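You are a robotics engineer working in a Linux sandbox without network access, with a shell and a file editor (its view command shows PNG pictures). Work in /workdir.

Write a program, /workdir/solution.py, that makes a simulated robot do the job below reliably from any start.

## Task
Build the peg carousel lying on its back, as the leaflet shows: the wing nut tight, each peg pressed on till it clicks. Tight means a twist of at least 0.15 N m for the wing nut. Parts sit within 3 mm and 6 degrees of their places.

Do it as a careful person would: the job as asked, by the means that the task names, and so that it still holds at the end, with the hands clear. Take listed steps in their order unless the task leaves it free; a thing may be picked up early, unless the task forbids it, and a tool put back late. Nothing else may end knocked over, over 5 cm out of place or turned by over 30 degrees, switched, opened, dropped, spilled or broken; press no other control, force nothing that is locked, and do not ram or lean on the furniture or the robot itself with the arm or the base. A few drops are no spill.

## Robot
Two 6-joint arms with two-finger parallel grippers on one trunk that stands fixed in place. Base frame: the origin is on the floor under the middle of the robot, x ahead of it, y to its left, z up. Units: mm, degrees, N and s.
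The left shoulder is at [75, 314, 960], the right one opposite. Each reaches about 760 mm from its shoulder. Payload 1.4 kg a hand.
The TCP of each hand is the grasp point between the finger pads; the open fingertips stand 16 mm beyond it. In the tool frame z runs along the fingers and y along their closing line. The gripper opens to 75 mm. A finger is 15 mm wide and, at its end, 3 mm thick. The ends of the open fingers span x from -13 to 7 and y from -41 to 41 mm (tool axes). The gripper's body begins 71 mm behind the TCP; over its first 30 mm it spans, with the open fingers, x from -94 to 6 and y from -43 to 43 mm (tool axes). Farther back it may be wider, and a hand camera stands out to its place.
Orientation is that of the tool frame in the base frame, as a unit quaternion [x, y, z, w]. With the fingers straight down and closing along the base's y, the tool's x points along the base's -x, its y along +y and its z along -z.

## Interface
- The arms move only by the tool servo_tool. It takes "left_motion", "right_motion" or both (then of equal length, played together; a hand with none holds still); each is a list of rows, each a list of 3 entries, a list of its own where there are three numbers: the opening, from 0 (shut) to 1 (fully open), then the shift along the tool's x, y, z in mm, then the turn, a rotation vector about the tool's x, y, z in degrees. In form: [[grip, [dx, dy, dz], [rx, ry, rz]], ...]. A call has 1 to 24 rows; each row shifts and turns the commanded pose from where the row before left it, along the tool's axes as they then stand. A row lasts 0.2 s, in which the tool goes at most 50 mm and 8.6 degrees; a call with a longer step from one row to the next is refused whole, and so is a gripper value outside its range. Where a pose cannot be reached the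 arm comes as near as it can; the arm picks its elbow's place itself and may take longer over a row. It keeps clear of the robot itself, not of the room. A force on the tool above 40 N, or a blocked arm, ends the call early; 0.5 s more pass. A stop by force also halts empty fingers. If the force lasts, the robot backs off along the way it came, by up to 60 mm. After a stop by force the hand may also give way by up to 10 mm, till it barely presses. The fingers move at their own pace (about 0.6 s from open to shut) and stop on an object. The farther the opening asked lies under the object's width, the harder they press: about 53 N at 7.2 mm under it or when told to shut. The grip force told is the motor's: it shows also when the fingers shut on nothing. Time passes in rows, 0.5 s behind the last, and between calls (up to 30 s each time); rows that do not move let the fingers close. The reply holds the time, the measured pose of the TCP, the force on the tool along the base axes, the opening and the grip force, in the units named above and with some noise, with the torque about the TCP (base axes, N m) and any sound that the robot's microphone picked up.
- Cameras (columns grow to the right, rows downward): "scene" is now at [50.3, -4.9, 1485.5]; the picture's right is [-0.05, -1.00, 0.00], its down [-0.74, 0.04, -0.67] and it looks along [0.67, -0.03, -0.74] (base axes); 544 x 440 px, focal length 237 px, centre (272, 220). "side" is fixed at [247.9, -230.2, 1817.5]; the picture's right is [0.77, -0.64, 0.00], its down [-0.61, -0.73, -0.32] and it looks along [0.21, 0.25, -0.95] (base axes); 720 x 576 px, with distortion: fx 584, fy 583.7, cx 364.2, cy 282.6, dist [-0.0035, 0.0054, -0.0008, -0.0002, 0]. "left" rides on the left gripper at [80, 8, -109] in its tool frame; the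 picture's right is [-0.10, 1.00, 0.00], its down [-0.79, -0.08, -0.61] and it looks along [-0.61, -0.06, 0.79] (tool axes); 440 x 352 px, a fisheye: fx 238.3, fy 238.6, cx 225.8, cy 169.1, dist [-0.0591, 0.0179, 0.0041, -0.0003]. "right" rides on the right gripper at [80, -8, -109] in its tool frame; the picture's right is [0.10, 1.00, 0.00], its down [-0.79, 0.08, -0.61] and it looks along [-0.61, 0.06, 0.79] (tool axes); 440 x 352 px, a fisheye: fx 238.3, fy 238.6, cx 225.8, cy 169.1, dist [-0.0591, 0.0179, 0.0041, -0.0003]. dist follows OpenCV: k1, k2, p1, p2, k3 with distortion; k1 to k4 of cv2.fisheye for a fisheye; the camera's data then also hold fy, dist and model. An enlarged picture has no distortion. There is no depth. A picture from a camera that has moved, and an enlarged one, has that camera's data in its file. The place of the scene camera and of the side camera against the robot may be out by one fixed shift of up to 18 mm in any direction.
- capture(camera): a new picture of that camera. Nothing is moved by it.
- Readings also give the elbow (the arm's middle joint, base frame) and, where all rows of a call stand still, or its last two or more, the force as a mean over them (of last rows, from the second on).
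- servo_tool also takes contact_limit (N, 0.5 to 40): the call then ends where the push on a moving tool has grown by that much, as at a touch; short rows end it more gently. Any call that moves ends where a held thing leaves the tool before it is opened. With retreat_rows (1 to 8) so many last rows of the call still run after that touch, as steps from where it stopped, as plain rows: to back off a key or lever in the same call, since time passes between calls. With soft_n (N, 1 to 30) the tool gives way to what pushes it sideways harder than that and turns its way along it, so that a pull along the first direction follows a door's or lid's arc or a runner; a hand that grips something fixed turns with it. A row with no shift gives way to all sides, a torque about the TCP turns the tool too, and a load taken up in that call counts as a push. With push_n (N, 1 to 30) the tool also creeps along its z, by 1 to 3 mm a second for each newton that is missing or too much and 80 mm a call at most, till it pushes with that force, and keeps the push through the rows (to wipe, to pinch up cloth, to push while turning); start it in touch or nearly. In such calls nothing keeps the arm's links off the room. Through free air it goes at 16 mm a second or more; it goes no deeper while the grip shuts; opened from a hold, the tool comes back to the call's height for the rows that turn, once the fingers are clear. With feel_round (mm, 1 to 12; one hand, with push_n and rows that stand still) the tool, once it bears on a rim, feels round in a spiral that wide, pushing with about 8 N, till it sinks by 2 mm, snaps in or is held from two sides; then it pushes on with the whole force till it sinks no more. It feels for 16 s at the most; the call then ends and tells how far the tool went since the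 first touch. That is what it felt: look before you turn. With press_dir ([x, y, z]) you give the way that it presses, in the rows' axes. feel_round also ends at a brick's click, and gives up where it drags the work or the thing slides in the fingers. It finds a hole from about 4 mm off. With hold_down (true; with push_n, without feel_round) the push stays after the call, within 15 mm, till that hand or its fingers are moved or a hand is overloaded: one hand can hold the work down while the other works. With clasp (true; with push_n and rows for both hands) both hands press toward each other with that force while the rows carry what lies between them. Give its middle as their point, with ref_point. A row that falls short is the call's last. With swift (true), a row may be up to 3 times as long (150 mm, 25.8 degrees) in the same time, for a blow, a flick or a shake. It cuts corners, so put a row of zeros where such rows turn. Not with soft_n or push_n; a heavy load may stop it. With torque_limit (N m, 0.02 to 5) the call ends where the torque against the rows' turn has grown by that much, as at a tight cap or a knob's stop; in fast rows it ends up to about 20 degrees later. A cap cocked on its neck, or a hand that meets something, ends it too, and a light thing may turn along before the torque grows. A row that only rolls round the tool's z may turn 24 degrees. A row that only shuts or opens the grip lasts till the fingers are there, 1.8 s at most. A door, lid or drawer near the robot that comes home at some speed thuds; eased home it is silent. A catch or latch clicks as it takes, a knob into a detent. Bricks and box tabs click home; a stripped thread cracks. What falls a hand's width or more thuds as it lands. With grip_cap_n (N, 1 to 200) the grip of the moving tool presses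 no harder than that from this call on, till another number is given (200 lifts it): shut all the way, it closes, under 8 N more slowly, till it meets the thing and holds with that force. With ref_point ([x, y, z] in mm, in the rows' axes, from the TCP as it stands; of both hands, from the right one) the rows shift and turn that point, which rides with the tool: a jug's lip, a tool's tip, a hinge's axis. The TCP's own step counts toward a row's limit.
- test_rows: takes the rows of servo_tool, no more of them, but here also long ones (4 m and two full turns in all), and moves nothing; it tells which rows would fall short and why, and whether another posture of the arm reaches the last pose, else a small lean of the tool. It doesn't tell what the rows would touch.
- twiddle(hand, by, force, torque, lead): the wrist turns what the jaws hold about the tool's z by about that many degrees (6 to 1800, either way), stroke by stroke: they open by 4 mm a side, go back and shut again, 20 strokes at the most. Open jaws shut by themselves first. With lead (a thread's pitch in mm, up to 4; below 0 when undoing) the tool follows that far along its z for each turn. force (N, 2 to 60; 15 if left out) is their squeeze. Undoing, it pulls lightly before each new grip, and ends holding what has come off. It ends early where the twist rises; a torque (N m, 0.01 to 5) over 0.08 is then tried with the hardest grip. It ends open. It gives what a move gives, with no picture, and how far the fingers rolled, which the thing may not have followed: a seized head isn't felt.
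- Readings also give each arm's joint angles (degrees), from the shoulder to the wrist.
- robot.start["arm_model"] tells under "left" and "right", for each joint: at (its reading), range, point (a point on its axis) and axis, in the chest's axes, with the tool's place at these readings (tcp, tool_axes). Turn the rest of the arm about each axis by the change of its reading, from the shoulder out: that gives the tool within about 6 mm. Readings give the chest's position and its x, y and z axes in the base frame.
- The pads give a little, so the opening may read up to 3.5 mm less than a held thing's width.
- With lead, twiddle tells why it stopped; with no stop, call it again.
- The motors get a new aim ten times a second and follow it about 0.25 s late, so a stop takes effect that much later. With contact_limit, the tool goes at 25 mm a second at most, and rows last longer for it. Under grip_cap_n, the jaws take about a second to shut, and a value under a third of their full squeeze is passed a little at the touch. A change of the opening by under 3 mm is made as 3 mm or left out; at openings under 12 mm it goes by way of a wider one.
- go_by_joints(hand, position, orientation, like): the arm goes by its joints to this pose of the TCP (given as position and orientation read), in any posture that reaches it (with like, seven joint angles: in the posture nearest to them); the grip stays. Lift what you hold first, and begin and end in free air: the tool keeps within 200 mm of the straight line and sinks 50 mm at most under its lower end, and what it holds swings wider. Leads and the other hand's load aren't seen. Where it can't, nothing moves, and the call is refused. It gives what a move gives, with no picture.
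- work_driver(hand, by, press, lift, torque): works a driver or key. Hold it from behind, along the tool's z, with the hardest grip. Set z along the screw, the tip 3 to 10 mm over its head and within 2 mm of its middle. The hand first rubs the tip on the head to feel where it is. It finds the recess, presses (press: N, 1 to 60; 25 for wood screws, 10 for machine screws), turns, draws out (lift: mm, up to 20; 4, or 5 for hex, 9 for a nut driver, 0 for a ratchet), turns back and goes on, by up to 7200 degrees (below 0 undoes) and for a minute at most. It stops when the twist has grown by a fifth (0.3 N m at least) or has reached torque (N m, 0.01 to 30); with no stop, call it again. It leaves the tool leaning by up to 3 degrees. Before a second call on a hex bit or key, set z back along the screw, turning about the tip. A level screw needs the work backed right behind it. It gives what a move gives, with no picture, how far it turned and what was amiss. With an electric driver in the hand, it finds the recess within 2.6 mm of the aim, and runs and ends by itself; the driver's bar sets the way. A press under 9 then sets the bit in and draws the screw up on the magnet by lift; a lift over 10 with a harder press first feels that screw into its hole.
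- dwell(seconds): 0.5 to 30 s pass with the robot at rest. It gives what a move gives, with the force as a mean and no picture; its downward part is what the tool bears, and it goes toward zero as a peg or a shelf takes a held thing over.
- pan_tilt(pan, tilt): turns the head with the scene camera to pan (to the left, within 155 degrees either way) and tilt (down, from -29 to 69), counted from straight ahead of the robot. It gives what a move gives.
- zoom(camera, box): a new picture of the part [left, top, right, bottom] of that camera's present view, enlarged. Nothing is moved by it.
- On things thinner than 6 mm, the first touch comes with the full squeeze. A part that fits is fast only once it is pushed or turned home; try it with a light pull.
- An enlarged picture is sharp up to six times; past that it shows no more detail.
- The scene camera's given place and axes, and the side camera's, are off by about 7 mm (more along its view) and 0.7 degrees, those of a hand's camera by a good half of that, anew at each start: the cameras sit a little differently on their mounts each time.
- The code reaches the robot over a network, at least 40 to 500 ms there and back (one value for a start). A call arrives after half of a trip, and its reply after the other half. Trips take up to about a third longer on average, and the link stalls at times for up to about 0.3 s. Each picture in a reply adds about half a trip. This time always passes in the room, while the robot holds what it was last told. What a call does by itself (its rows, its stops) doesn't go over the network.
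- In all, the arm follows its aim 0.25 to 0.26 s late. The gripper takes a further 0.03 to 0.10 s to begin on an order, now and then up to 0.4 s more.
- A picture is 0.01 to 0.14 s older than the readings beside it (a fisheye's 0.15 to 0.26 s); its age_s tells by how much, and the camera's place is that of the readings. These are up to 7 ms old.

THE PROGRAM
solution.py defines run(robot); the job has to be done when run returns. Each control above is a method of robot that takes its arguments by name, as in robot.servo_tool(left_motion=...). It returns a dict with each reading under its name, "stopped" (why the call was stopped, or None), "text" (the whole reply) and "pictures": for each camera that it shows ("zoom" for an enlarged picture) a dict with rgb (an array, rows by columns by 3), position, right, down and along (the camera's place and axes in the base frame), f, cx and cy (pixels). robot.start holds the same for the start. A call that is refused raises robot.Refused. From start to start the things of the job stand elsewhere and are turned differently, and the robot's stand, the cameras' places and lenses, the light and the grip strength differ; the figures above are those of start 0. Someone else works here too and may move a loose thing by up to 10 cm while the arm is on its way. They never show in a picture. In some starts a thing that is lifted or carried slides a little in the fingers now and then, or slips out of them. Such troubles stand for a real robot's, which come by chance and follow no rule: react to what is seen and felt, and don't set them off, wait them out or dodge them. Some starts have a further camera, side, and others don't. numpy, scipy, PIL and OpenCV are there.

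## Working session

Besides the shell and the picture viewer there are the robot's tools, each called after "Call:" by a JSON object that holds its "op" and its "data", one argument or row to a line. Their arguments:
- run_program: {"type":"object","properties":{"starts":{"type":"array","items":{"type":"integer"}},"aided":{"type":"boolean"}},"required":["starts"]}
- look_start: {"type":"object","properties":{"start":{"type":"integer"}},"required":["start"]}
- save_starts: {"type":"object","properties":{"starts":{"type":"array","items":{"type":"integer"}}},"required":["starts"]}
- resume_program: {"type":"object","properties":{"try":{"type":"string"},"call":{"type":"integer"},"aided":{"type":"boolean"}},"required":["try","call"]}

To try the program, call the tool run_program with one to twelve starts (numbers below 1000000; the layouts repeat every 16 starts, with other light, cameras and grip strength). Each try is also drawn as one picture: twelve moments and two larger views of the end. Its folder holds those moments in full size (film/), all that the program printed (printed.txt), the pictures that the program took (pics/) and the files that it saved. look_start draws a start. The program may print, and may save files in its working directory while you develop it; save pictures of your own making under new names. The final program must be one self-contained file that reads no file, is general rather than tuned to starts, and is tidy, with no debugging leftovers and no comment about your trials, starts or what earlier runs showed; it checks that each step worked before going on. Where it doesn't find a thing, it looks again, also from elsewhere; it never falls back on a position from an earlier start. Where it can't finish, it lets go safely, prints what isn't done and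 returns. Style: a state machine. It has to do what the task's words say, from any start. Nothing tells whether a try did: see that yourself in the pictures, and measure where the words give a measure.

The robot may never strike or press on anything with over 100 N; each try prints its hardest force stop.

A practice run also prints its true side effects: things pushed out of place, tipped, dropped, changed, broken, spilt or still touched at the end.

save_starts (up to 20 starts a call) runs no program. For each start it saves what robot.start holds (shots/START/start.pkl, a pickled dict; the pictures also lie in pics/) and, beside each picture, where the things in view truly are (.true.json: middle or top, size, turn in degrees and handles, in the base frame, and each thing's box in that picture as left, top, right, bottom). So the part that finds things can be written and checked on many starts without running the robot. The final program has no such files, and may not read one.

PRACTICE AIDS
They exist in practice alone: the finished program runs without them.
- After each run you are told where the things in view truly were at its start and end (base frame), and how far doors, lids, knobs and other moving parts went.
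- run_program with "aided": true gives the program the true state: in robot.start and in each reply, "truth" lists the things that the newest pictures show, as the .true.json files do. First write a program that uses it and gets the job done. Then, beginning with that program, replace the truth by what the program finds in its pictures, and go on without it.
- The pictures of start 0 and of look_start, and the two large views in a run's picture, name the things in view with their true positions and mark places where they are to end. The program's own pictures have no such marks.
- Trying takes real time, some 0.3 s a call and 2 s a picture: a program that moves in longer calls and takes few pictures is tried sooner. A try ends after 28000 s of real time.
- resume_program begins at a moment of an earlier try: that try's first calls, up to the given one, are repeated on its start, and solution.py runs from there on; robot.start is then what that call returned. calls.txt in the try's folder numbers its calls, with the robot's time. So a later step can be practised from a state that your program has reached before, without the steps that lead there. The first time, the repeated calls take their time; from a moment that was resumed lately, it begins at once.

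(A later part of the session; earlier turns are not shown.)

View /workdir/v/a.png

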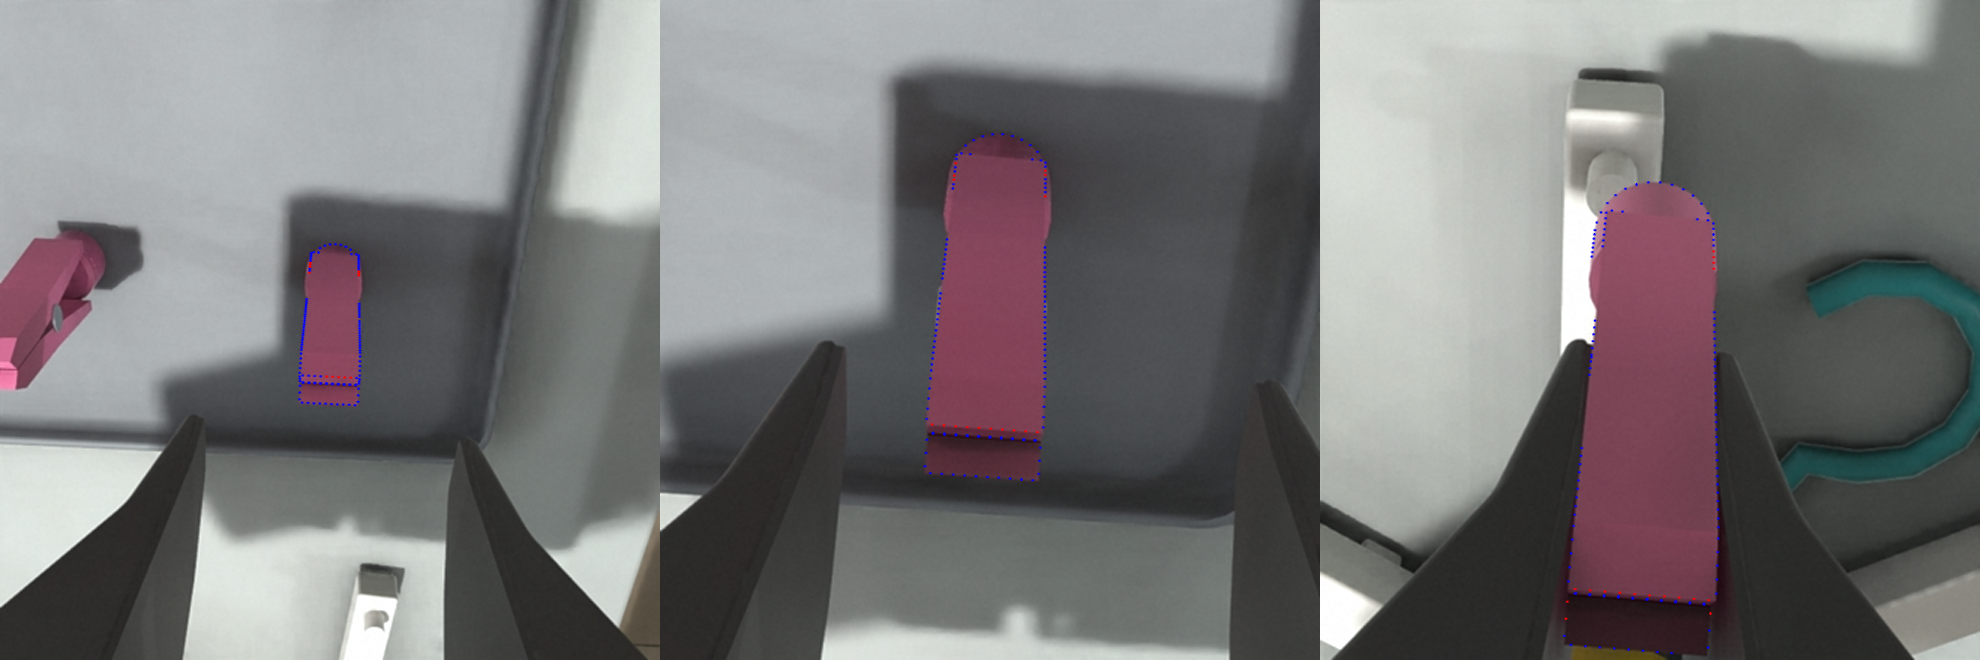

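```bash
cd /workdir && wc -l src/*.py dev/lib.py && cat src/a_head.py src/b_shapes.py src/c_parts.py
```

```text
   98 src/a_head.py
  135 src/b_shapes.py
   74 src/c_parts.py
  244 src/d_view.py
   53 src/e_kin.py
  212 src/f_hand.py
  118 src/g_find.py
  201 src/h_plan.py
  101 src/i_table.py
  386 src/j_job.py
  119 dev/lib.py
 1741 total
import itertools

import cv2
import numpy as np
from scipy import ndimage
from scipy.spatial import ConvexHull
from scipy.spatial.transform import Rotation

# ---------------------------------------------------------------------------------------------
# Poses (4 x 4 matrices; mm and degrees)
# ---------------------------------------------------------------------------------------------
UP = np.array([0.0, 0.0, 1.0])


def unit(v):
    v = np.asarray(v, float)
    return v / (np.linalg.norm(v, axis=-1, keepdims=True) + 1e-12)


def wrap(angle, period=360.0):
    return (angle + period / 2) % period - period / 2


def rot(vector):
    return Rotation.from_rotvec(vector, degrees=True).as_matrix()


def about(axis, angle):
    c, s = np.cos(np.radians(angle)), np.sin(np.radians(angle))
    i, j = (axis + 1) % 3, (axis + 2) % 3
    R = np.eye(3)
    R[i, i], R[i, j], R[j, i], R[j, j] = c, -s, s, c
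    return R


def rotvec(matrix):
    return Rotation.from_matrix(matrix[:3, :3]).as_rotvec(degrees=True)


def pose(place=(0, 0, 0), turn=None):
    T = np.eye(4)
    T[:3, 3] = place
    if turn is not None:
        T[:3, :3] = turn
    return T


def flat(x, y, z, yaw):
    return pose((x, y, z), about(2, yaw))


def inv(T):
    return pose(-T[:3, :3].T @ T[:3, 3], T[:3, :3].T)


def apply(T, points):
    return np.asarray(points, float) @ T[:3, :3].T + T[:3, 3]


def shifted(T, by):
    return pose(T[:3, 3] + by, T[:3, :3])


def blend(A, B, share):
    return shifted(A @ pose(turn=rot(share * rotvec(inv(A) @ B))), share * (B[:3, 3] - A[:3, 3]))


def apart(A, B):
    """The level distance between two poses."""
    return np.linalg.norm(A[:2, 3] - B[:2, 3])


def yaw_of(T):
    return np.degrees(np.arctan2(T[1, 0], T[0, 0]))


def upright(T, z):
    return flat(T[0, 3], T[1, 3], z, yaw_of(T))


def angle_between(a, b):
    return np.degrees(np.arccos(np.clip(unit(a) @ unit(b), -1, 1)))


def turn_onto(a, b):
    """The shortest rotation that takes direction a to direction b."""
    return rot(unit(np.cross(a, b)) * angle_between(a, b))


def heading(yaw):
    return np.array([np.cos(np.radians(yaw)), np.sin(np.radians(yaw)), 0.0])


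def tool_turn(yaw, pitch=0.0, roll=0.0):
    """Fingers down, the camera looking toward `yaw`; a pitch leans the fingertips that way too."""
    return about(2, yaw) @ about(1, 180 - pitch) @ about(0, roll)


# ---------------------------------------------------------------------------------------------
# Shapes: each part is a set of convex solids, with points sampled along their edges
# ---------------------------------------------------------------------------------------------
NOTHING, TEAL, PINK, YELLOW, WHITE, STEEL, BLACK, HIDDEN = range(8)
CHROMA = {TEAL: (-1.0, 0.55, 0.45), PINK: (0.85, -1.0, 0.15), YELLOW: (0.55, 0.45, -1.0)}


class Solid:
    """A convex body: its face planes, and edge points with the normals of the faces that meet."""

    def __init__(self, corners, colour, spacing=1.2):
        corners = np.asarray(corners, float)
        hull = ConvexHull(corners)
        self.colour = colour
        self.corners = corners[hull.vertices]
        self.planes = hull.equations[np.unique(hull.equations.round(3) + 0.0, axis=0,
                                               return_index=True)[1]]
        self.middle = (corners.max(0) + corners.min(0)) / 2
        self.radius = np.linalg.norm(corners - self.middle, axis=1).max()
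        edges = []
        for face, (triangle, others) in enumerate(zip(hull.simplices, hull.neighbors)):
            for k, other in enumerate(others):
                n1, n2 = hull.equations[face, :3], hull.equations[other, :3]
                if other < face or n1 @ n2 > 0.9995:
                    continue
                a, b = corners[np.delete(triangle, k)]
                count = max(1, int(np.linalg.norm(b - a) / spacing))
                for share in (np.arange(count) + 0.5) / count:
                    edges.append([a + share * (b - a), unit(b - a), n1, n2])
        self.edges = np.array(edges)


def ring(radius, z, at=(0, 0), sides=24):
    a = (np.arange(sides) + 0.5) * 2 * np.pi / sides
    radius = radius / np.cos(np.pi / sides) ** 0.8
    return np.c_[at[0] + radius * np.cos(a), at[1] + radius * np.sin(a), np.full(sides, z)]


def lathe(profile, colour, at=(0, 0), sides=24):
    return Solid(np.vstack([ring(r, z, at, sides) for r, z in profile]), colour)


def slab(outline, half, colour, spacing=1.2):
    """An outline in the x-z plane, drawn out to both sides along y."""
    return Solid([(x, y, z) for x, z in outline for y in (-half, half)], colour, spacing)


def rod(a, b, radius, colour):
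    a, b = np.array(a, float), np.array(b, float)
    end = ring(radius, 0, sides=20) @ turn_onto(UP, b - a).T
    return Solid(np.vstack([a + end, b + end]), colour, 2.0)


def rim(radius, z, slope=0.0, at=(0, 0), count=28):
    """The edge of a hole in a top face; `slope` is the rise of the hole's wall normal."""
    out = np.array([heading(a) for a in np.arange(count) * 360 / count])
    return np.stack([out * radius + (at[0], at[1], z), np.cross(UP, out),
                     np.tile(UP, (count, 1)), unit(slope * UP - out)], axis=1)


class Shape:
    pivots = ()

    def __init__(self, solids, rims=(), mute=()):
        """Solids listed in `mute` hide what is behind them, but their own edges are not used."""
        self.solids = list(solids) + list(mute)
        self.colour = solids[0].colour
        self.edges = np.vstack([s.edges for s in solids] + list(rims))
        self.is_rim = np.arange(len(self.edges)) >= sum(len(s.edges) for s in solids)
        self.corners = np.vstack([s.corners for s in solids])
        self.middle = (self.corners.max(0) + self.corners.min(0)) / 2
        self.box = np.array(list(itertools.product(*zip(self.corners.min(0), self.corners.max(0)))))
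        self.outline = self.edges[np.linspace(0, len(self.edges) - 1, 70).astype(int), 0]

    def around(self, T, margin):
        """Points that span the posed shape and a margin round it."""
        points = apply(T, self.corners[::len(self.corners) // 150 + 1])
        return (points[:, None] + margin * np.vstack([np.eye(3), -np.eye(3)]) * (1, 1, 0.5)).reshape(-1, 3)

    def distance(self, A, B):
        return np.linalg.norm(apply(A, self.box) - apply(B, self.box), axis=1).mean()

    def cast(self, origin, rays):
        """Distance, face normal and colour where each ray first meets the shape."""
        depth = np.full(len(rays), np.inf)
        normal = np.zeros((len(rays), 3))
        colour = np.zeros(len(rays), int)
        for solid in self.solids:
            to = solid.middle - origin
            near = np.flatnonzero(to @ to - (rays @ to) ** 2 < solid.radius ** 2)
            if not len(near):
                continue
            slope = rays[near] @ solid.planes[:, :3].T
            slope[np.abs(slope) < 1e-9] = 1e-9
            t = -(solid.planes[:, :3] @ origin + solid.planes[:, 3] + 0.02) / slope
            entries = np.where(slope < 0, t, -np.inf)
            enter = entries.max(1)
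            hit = (enter < np.where(slope > 0, t, np.inf).min(1)) & (0 < enter) & (enter < depth[near])
            depth[near[hit]] = enter[hit]
            normal[near[hit]] = solid.planes[entries[hit].argmax(1), :3]
            colour[near[hit]] = solid.colour
        return depth, normal, colour


def cast_all(things, origin, rays):
    """Like Shape.cast, for a list of (shape, pose) pairs."""
    depth = np.full(len(rays), np.inf)
    normal = np.zeros((len(rays), 3))
    colour = np.zeros(len(rays), int)
    for shape, T in things:
        d, n, c = shape.cast(apply(inv(T), origin), rays @ T[:3, :3])
        nearer = d < depth
        depth[nearer], normal[nearer], colour[nearer] = d[nearer], n[nearer] @ T[:3, :3].T, c[nearer]
    return depth, normal, colour


class Loaded(Shape):
    """A shape with other things riding on it, which hide parts of it."""

    def __init__(self, shape, riders):
        vars(self).update(vars(shape), bare=shape, things=[(shape, pose())] + list(riders))

    def cast(self, origin, rays):
        return cast_all(self.things, origin, rays)


class Jointed:
    """Shapes that move as one body, some of them swinging a little about upright pivots.

    Each member is a shape, its pose in the body, and the index of its pivot or None."""

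    def __init__(self, members, pivots):
        self.members, self.pivots = members, pivots


# ---------------------------------------------------------------------------------------------
# The parts of the kit, each with its origin at the bottom of its bore or stud, and the fingers
# ---------------------------------------------------------------------------------------------
TABLE_Z, TRAY_Z = 740.0, 744.0
PIN_RADIUS, PIN_TOP, CENTRE_STUD_TOP = 21.0, 15.8, 43.9
ARM_LENGTH, ARM_STUD, ARM_UNDERSIDE, ARM_TOP, ARM_STUD_TOP = 105.0, 96.0, 4.1, 17.4, 28.0
DISC_TOP, NUT_TOP, PEG_TOP = 10.0, 22.0, 74.0
HOOK_YAW = 30.0
SLOT_ORDER = (60, 0, 300, 240, 180, 120)


def hub_shape():
    solids = [lathe([(40.9, 0), (40.9, 3.35)], TEAL, sides=72),
              lathe([(3.9, 3.35), (3.9, 42.6), (2.8, CENTRE_STUD_TOP)], TEAL)]
    wall = [(x, side * (x * np.tan(np.pi / 6) - gap / np.cos(np.pi / 6)), z)
            for z, inner, gap in ((3.35, 30.7, 7.57), (13.7, 30.7, 7.57), (PIN_TOP, 31.0, 8.97))
            for x in (inner, 38.15) for side in (-1, 1)]
    for yaw in SLOT_ORDER:
        solids.append(lathe([(3.35, 3.35), (3.35, 14.5), (2.2, PIN_TOP)], TEAL,
                            at=heading(yaw)[:2] * PIN_RADIUS))
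        solids.append(Solid(apply(flat(0, 0, 0, yaw + 30), wall), TEAL))
    hook = heading(HOOK_YAW)
    return Shape(solids, mute=[rod(38 * hook + 3 * UP, 72 * hook + 3 * UP, 3.3, HIDDEN)])


def arm_shape():
    def block(x0, x1, z0, z1, half):
        return slab([(x0, z0), (x1, z0), (x0, z1), (x1, z1)], half, WHITE)

    return Shape([block(2.7, ARM_LENGTH, ARM_UNDERSIDE, ARM_TOP, 6.92),
                  lathe([(7.5, ARM_UNDERSIDE), (7.5, ARM_TOP)], WHITE, sides=36),
                  lathe([(3.5, ARM_TOP), (3.5, 26.9), (2.3, ARM_STUD_TOP)], WHITE, at=(ARM_STUD, 0)),
                  block(22.4, 33.55, 0, ARM_UNDERSIDE, 5.95),
                  block(88.9, 104.3, 0, ARM_UNDERSIDE, 5.95)], rims=[rim(3.82, ARM_TOP)])


def disc_shape():
    return Shape([lathe([(26.9, 0), (28, 1.3), (28, 8.6), (26.9, DISC_TOP)], YELLOW, sides=60)],
                 rims=[rim(6.0, DISC_TOP, 1.0)])


def nut_shape():
    wing = [(6.0, 0.6), (21.0, 9.8), (21.1, NUT_TOP), (13.0, NUT_TOP), (6.0, 11.9)]
    return Shape([lathe([(8.95, 0), (8.95, 11.5)], TEAL, sides=32)]
                 + [slab([(side * x, z) for x, z in wing], 2.53, TEAL) for side in (-1, 1)],
                 rims=[rim(4.4, 11.5)])


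def peg_shape():
    leg = [(9.15, 13.35), (6.6, 13.35), (1.75, 41.5), (6.75, 41.5)]
    jaw = [(1.75, 41.5), (6.75, 41.5), (5.6, 67.9), (3.05, PEG_TOP), (0.05, 70.85), (0.05, 57.0)]
    solids = [lathe([(7.5, 0), (7.5, 12.5)], PINK, sides=32)]
    solids += [slab([(side * x, z) for x, z in outline], 6.1, PINK)
               for outline in (leg, jaw) for side in (-1, 1)]
    return Shape(solids, mute=[rod((0, -6.4, 42), (0, 6.4, 42), 3.2, HIDDEN),
                               lathe([(7.4, 12), (7.4, 15), (6, 18)], HIDDEN)])


def finger_shape(side, colour, margin=0.0):
    """One finger in the tool frame, with its pad at y = 0."""
    sections = [(15.95 + margin, 6.4, -6.6, 0.0, 2.55), (-11.5, 7.2, -28.0, 0.4, 7.0),
                (-49.15, 6.9, -61.7, 3.0, 23.1), (-66.0, 6.8, -74.5, 3.0, 26.1)]
    return [Solid([(x, side * y, z) for z, front, back, inner, outer in pair
                   for x in (front + margin, back - margin) for y in (inner - margin, outer + margin)], colour)
            for pair in zip(sections, sections[1:])]


HUB, ARM, DISC, NUT, PEG = hub_shape(), arm_shape(), disc_shape(), nut_shape(), peg_shape()
FINGERS = {side: Shape(finger_shape(side, HIDDEN, 1.0)) for side in (-1, 1)}
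PALM = Shape([slab([(8, -59), (8, -120), (-94, -120), (-94, -59)], 70, HIDDEN, spacing=50)])
OPEN_FINGERS = Shape([Solid(solid.corners + (0, side * 37.5, 0), BLACK)
                      for side in (-1, 1) for solid in finger_shape(side, BLACK)], mute=PALM.solids)
```

```bash
cd /workdir && cat src/d_view.py
```

```text
# ---------------------------------------------------------------------------------------------
# Pictures, and fitting shapes to their edges
# ---------------------------------------------------------------------------------------------
class View:
    """A picture without distortion, with the pose of its camera."""

    def __init__(self, picture, camera=None):
        self.rgb = np.ascontiguousarray(picture["rgb"][..., :3], np.float32)
        self.f = picture["f"]
        self.centre = np.array([picture["cx"], picture["cy"]]) - 0.5
        axes = np.array([picture["right"], picture["down"], picture["along"]]).T
        given = pose(picture["position"], Rotation.from_matrix(axes).as_matrix())
        self.camera = given if camera is None else camera
        self.size = np.array(self.rgb.shape[1::-1])
        self.screens = []

    def project(self, points):
        local = apply(inv(self.camera), points)
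        return self.f * local[..., :2] / np.maximum(local[..., 2:], 1e-3) + self.centre

    def rays(self, pixels):
        pixels = np.asarray(pixels, float)
        local = np.concatenate([(pixels - self.centre) / self.f, np.ones(pixels.shape[:-1] + (1,))], -1)
        return unit(local) @ self.camera[:3, :3].T

    def at_height(self, pixels, z):
        rays, eye = self.rays(pixels), self.camera[:3, 3]
        return eye + rays * (z - eye[2]) / np.minimum(rays[..., 2:], -1e-3)

    def contains(self, pixels, margin=0):
        return np.all((pixels >= margin) & (pixels <= self.size - 1 - margin), axis=-1)

    def sample(self, pixels, image=None):
        pixels = np.asarray(pixels, np.float32)
        return cv2.remap(self.rgb if image is None else image, pixels[..., 0], pixels[..., 1],
                         cv2.INTER_LINEAR, borderMode=cv2.BORDER_REPLICATE)


def zoom_box(lens, local, least=40):
    """The square part of a camera's whole picture that holds these points (in the camera's axes)."""
    sideways = np.linalg.norm(local[:, :2], axis=1) + 1e-9
    angle = np.minimum(np.arctan2(sideways, local[:, 2]), 1.2)
    if lens.get("model") == "fisheye":
        bent = angle * np.polyval(np.r_[lens["dist"][::-1], 1], angle ** 2)
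    else:
        bent = np.tan(angle)
    pixels = lens["f"] * local[:, :2] * (bent / sideways)[:, None] + (lens["cx"], lens["cy"])
    size = np.array(lens["rgb"].shape[1::-1])
    low, high = np.clip(pixels.min(0), 0, size), np.clip(pixels.max(0), 0, size)
    half = np.minimum(max((high - low).max(), least) / 2, size / 2)
    middle = np.clip((low + high) / 2, half, size - half)
    return [float(v) for v in np.r_[middle - half, middle + half]]


class Edges:
    """The visible edge points of a posed shape, with the contrast to be expected across each."""

    def __init__(self, view, shape, T, others=(), coarse=False, most=700):
        outline_only = coarse and shape.colour in CHROMA
        eye = apply(inv(T), view.camera[:3, 3])
        point, along, n1, n2 = shape.edges.transpose(1, 0, 2)
        front1, front2 = ((unit(eye - point) * n).sum(1) > 0 for n in (n1, n2))
        sharp = (n1 * n2).sum(1) < 0.9
        keep = (front1 != front2) | (front1 & sharp & (not outline_only))
        keep &= view.contains(view.project(apply(T, point)), 4)
        index = np.flatnonzero(keep)
        index = index[np.linspace(0, len(index) - 1, min(len(index), 2 * most)).astype(int)]
        point, along, is_rim = point[index], along[index], shape.is_rim[index]
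        world = apply(T, point)
        pixel = view.project(world)
        tangent = view.project(apply(T, point + 0.1 * along)) - pixel
        across = unit(tangent)[:, ::-1] * (1, -1)
        distance = np.linalg.norm(world - view.camera[:3, 3], axis=1)
        things = [(shape, T)] + list(others) + view.screens
        steps = np.array([0, -1, 1, -3, 3])[:, None, None]
        hits = cast_all(things, view.camera[:3, 3], view.rays((pixel + steps * across).reshape(-1, 2)))
        depth, normal, colour = (a.reshape((5, len(index)) + a.shape[1:]) for a in hits)
        seen = (depth[0] > distance - 0.4) & np.all(depth[3:] > distance - 6, axis=0)
        seen &= ~np.any(colour == HIDDEN, axis=0)
        seen &= np.linalg.norm(tangent, axis=1) > 0.025 * view.f / distance
        own = colour[1:3] == shape.colour
        outline = own[0] != own[1]
        crease = own[0] & own[1] & ((normal[1] * normal[2]).sum(1) < 0.9)
        light = normal[1:3, :, 2]
        self.weights = np.zeros((len(index), 3))
        self.signed = np.ones(len(index), bool)
        inward = np.where(own[1], 1.0, -1.0)
        if shape.colour in CHROMA:
            self.weights[outline] = np.outer(inward, CHROMA[shape.colour])[outline]
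        elif shape.colour == BLACK:
            self.weights[outline] = -inward[outline, None] / 3
            crease[:] = False
        else:
            self.weights[outline] = inward[outline, None] / 3
            self.signed[outline] = np.where(own[1], light[1], light[0])[outline] > 0.6
        self.weights[crease] = np.where(light[1] > light[0], 1.0, -1.0)[crease, None] / 3
        self.signed[crease] = np.abs(light[1] - light[0])[crease] > 0.2
        to_top = view.project(apply(T, point - 0.1 * n2[index] * (1, 1, 0))) - pixel
        self.weights[is_rim] = np.sign((to_top * across).sum(1))[is_rim, None] / 3
        self.signed[is_rim] = True
        use = seen & (outline | ((crease | is_rim) & (not outline_only)))
        self.point, self.along = point[use], along[use]
        self.weights, self.signed = self.weights[use], self.signed[use]
        self.sway = np.zeros((len(self.point), 3, 0))

    def locate(self, view, T):
        pixel = view.project(apply(T, self.point))
        tangent = unit(view.project(apply(T, self.point + 0.1 * self.along)) - pixel)
        return pixel, tangent, tangent[:, ::-1] * (1, -1)

    def search(self, view, T, reach):
        """Where the picture has its best fitting edge across each point, and how strong it is."""
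        pixel, tangent, across = self.locate(view, T)
        step = 0.5 if reach < 8 else 1.0
        offsets = np.arange(-reach - 3, reach + 3.01, step)
        line = pixel[:, None] + offsets[:, None] * across[:, None]
        rgb = sum(view.sample(line + k * tangent[:, None]) for k in (-1.3, 0, 1.3)) / 3
        slope = ndimage.gaussian_filter1d(np.einsum("nkc,nc->nk", rgb, self.weights),
                                          0.9 / step, axis=1, order=1) / step
        slope = np.where(self.signed[:, None], slope, np.abs(slope))
        contrast = slope / (ndimage.uniform_filter1d(rgb.mean(2), int(5 / step), axis=1) + 25)
        peak = (slope > np.roll(slope, 1, 1)) & (slope >= np.roll(slope, -1, 1)) & (np.abs(offsets) <= reach)
        merit = peak * np.sqrt(np.clip(contrast, 0, 0.1)) * np.exp(-(offsets / reach) ** 2)
        best = np.clip(merit.argmax(1), 1, len(offsets) - 2)
        rows = np.arange(len(best))
        before, at, after = (slope[rows, best + k] for k in (-1, 0, 1))
        fine = np.clip(0.5 * (before - after) / np.minimum(before - 2 * at + after, -1e-6), -1, 1)
        strength = np.where(merit[rows, best] > 0, np.clip((contrast[rows, best] - 0.006) / 0.03, 0, 1), 0)
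        return pixel + (offsets[best] + fine * step)[:, None] * across, across, strength


class JointedEdges(Edges):
    """The edge points of a jointed body; `sway` is how each moves for a degree at each pivot."""

    def __init__(self, view, body, T, others, coarse):
        placed = [(shape, T @ local) for shape, local, _ in body.members]
        parts = []
        for k, (shape, local, pivot) in enumerate(body.members):
            edges = Edges(view, *placed[k], placed[:k] + placed[k + 1:] + list(others), coarse,
                          most=200 if shape is HUB else 90)
            point = apply(local, edges.point)
            sway = np.zeros((len(point), 3, len(body.pivots)))
            if pivot is not None:
                sway[..., pivot] = np.radians(np.cross(UP, point - body.pivots[pivot]))
            parts.append((point, edges.along @ local[:3, :3].T, edges.weights, edges.signed, sway))
        self.point, self.along, self.weights, self.signed, self.sway = map(np.concatenate, zip(*parts))


class Fit:
    """A fitted pose, with the number of edge points in view and the share that the picture has."""

    def __init__(self, T, count=0, share=0.0, spread=None, swings=()):
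        self.T, self.count, self.share, self.swings = T, count, share, swings
        self.spread = np.eye(6) * 1e4 if spread is None else spread

    def good(self, share=0.55, count=40):
        return self.share >= share and self.count >= count

    def merit(self):
        return self.share * self.count / (self.count + 20)


def fit_shape(view, shape, start, slack, others=(), reaches=(16, 8, 4, 3, 2.5), prior=None):
    """Moves a shape from `start` till its edges lie on those of the picture.

    `slack` is how far it may stray from the prior: mm along, then degrees about, its own axes."""
    T = start.copy()
    prior = start if prior is None else prior
    swings = np.zeros(len(shape.pivots))
    stiffness = np.diag(np.r_[1 / np.square(slack), 4.0, swings + 0.3])
    for reach in reaches:
        edges = (JointedEdges if len(swings) else Edges)(view, shape, T, others, reach > 6)
        if len(edges.point) < 12:
            return Fit(T)
        bright = edges.signed * np.sign(edges.weights.sum(1).round(3))
        rest, bleed = edges.point, 0.0
        edges.point = rest + edges.sway @ swings
        for _ in range(2):
            target, across, strength = edges.search(view, T, reach)
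            for narrowing in (1.0, 0.7, 0.5, 0.5):
                local = apply(inv(view.camera) @ T, edges.point)
                pixel = view.f * local[:, :2] / local[:, 2:] + view.centre
                miss = ((target - pixel) * across).sum(1) - bleed * bright
                pull = np.c_[across, -(across * local[:, :2]).sum(1) / local[:, 2]] * view.f / local[:, 2:]
                pull = pull @ view.camera[:3, :3].T @ T[:3, :3]
                J = np.c_[pull, np.radians(np.cross(edges.point, pull)), bright, np.einsum("ni,nik->nk", pull, edges.sway)]
                weight = strength * np.clip(1 - (miss / (reach * narrowing * 1.3)) ** 2, 0, 1) ** 2
                weight = weight / (0.35 * reach) ** 2 * min(1.0, (150 + 30 * len(swings)) / len(miss))
                off = inv(prior) @ T
                H = J.T @ (J * weight[:, None]) + stiffness
                move = np.linalg.solve(H, J.T @ (weight * miss) - stiffness @ np.r_[off[:3, 3], rotvec(off), bleed, swings])
                T, bleed, swings = T @ pose(move[:3], rot(move[3:6])), bleed + move[6], swings + move[7:]
                edges.point = rest + edges.sway @ swings
    found = (np.abs(miss) < 1.3) & (strength > 0.1)
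    return Fit(T, len(found), found.mean(), np.linalg.inv(H)[:6, :6], swings)


def search_shape(view, shape, guess, radius, turns=(0,), rises=(0,), others=(), keep=3):
    """The likeliest poses of a shape that is shifted sideways from `guess` and turned about the vertical."""
    middle = apply(guess, shape.middle)
    scale = view.f / np.linalg.norm(middle - view.camera[:3, 3])
    blur = max(1.5 * scale, 1.2)
    smooth = cv2.GaussianBlur(view.rgb, (0, 0), blur)
    tone = smooth @ np.float32(CHROMA.get(shape.colour, (1 / 3, 1 / 3, 1 / 3)))
    slope = np.dstack(np.gradient(tone)[::-1]) * blur / (smooth.mean(2, keepdims=True) + 25)
    slope = np.float32(slope / (np.linalg.norm(slope, axis=2, keepdims=True) + 0.03))
    slope[[0, -1]] = slope[:, [0, -1]] = 0
    steps = np.arange(-radius, radius + 0.1, 2.0)
    grid = np.array([(x, y, 0) for x in steps for y in steps if np.hypot(x, y) <= radius + 0.1])
    found = []
    for turn, rise in itertools.product(turns, rises):
        T = pose(middle + rise * UP, rot(turn * UP)) @ pose(-middle) @ guess
        edges = Edges(view, shape, T, others, coarse=True, most=130)
        if len(edges.point) < 10:
            continue
        across = edges.locate(view, T)[2]
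        sign = np.sign(edges.weights @ CHROMA.get(shape.colour, (1, 1, 1)))
        pixels = view.project(apply(T, edges.point) + grid[:, None])
        response = (view.sample(pixels, slope) * across).sum(2) * sign
        score = np.where(edges.signed, response, 0.7 * np.abs(response)).sum(1) / (len(sign) + 10)
        for _ in range(keep):
            best = score.argmax()
            found.append((score[best], shifted(T, grid[best])))
            score[np.linalg.norm(grid - grid[best], axis=1) < 8] = -1
    chosen = []
    for score, T in sorted(found, key=lambda item: -item[0]):
        if len(chosen) < keep and all(shape.distance(T, other) > 6 for other in chosen):
            chosen.append(T)
    return chosen


def find_shape(view, shape, guess, radius, others=(), turns=(0,), slack=(10, 10, 10, 4, 4, 8)):
    """The best fit of a shape that is thought to stand within a radius of `guess`."""
    best = Fit(guess)
    if radius < 10:
        best = fit_shape(view, shape, guess, slack, others)
    if not best.good(0.7):
        for start in search_shape(view, shape, guess, max(radius, 4), turns, (-8, 0, 8) if radius > 20 else (0,), others):
            if not best.good(0.8):
                reaches = (16, 8, 4, 3, 2.5) if radius >= 10 else (6, 4, 3, 2.5)
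                best = max(best, fit_shape(view, shape, start, slack, others, reaches), key=Fit.merit)
    return best
```

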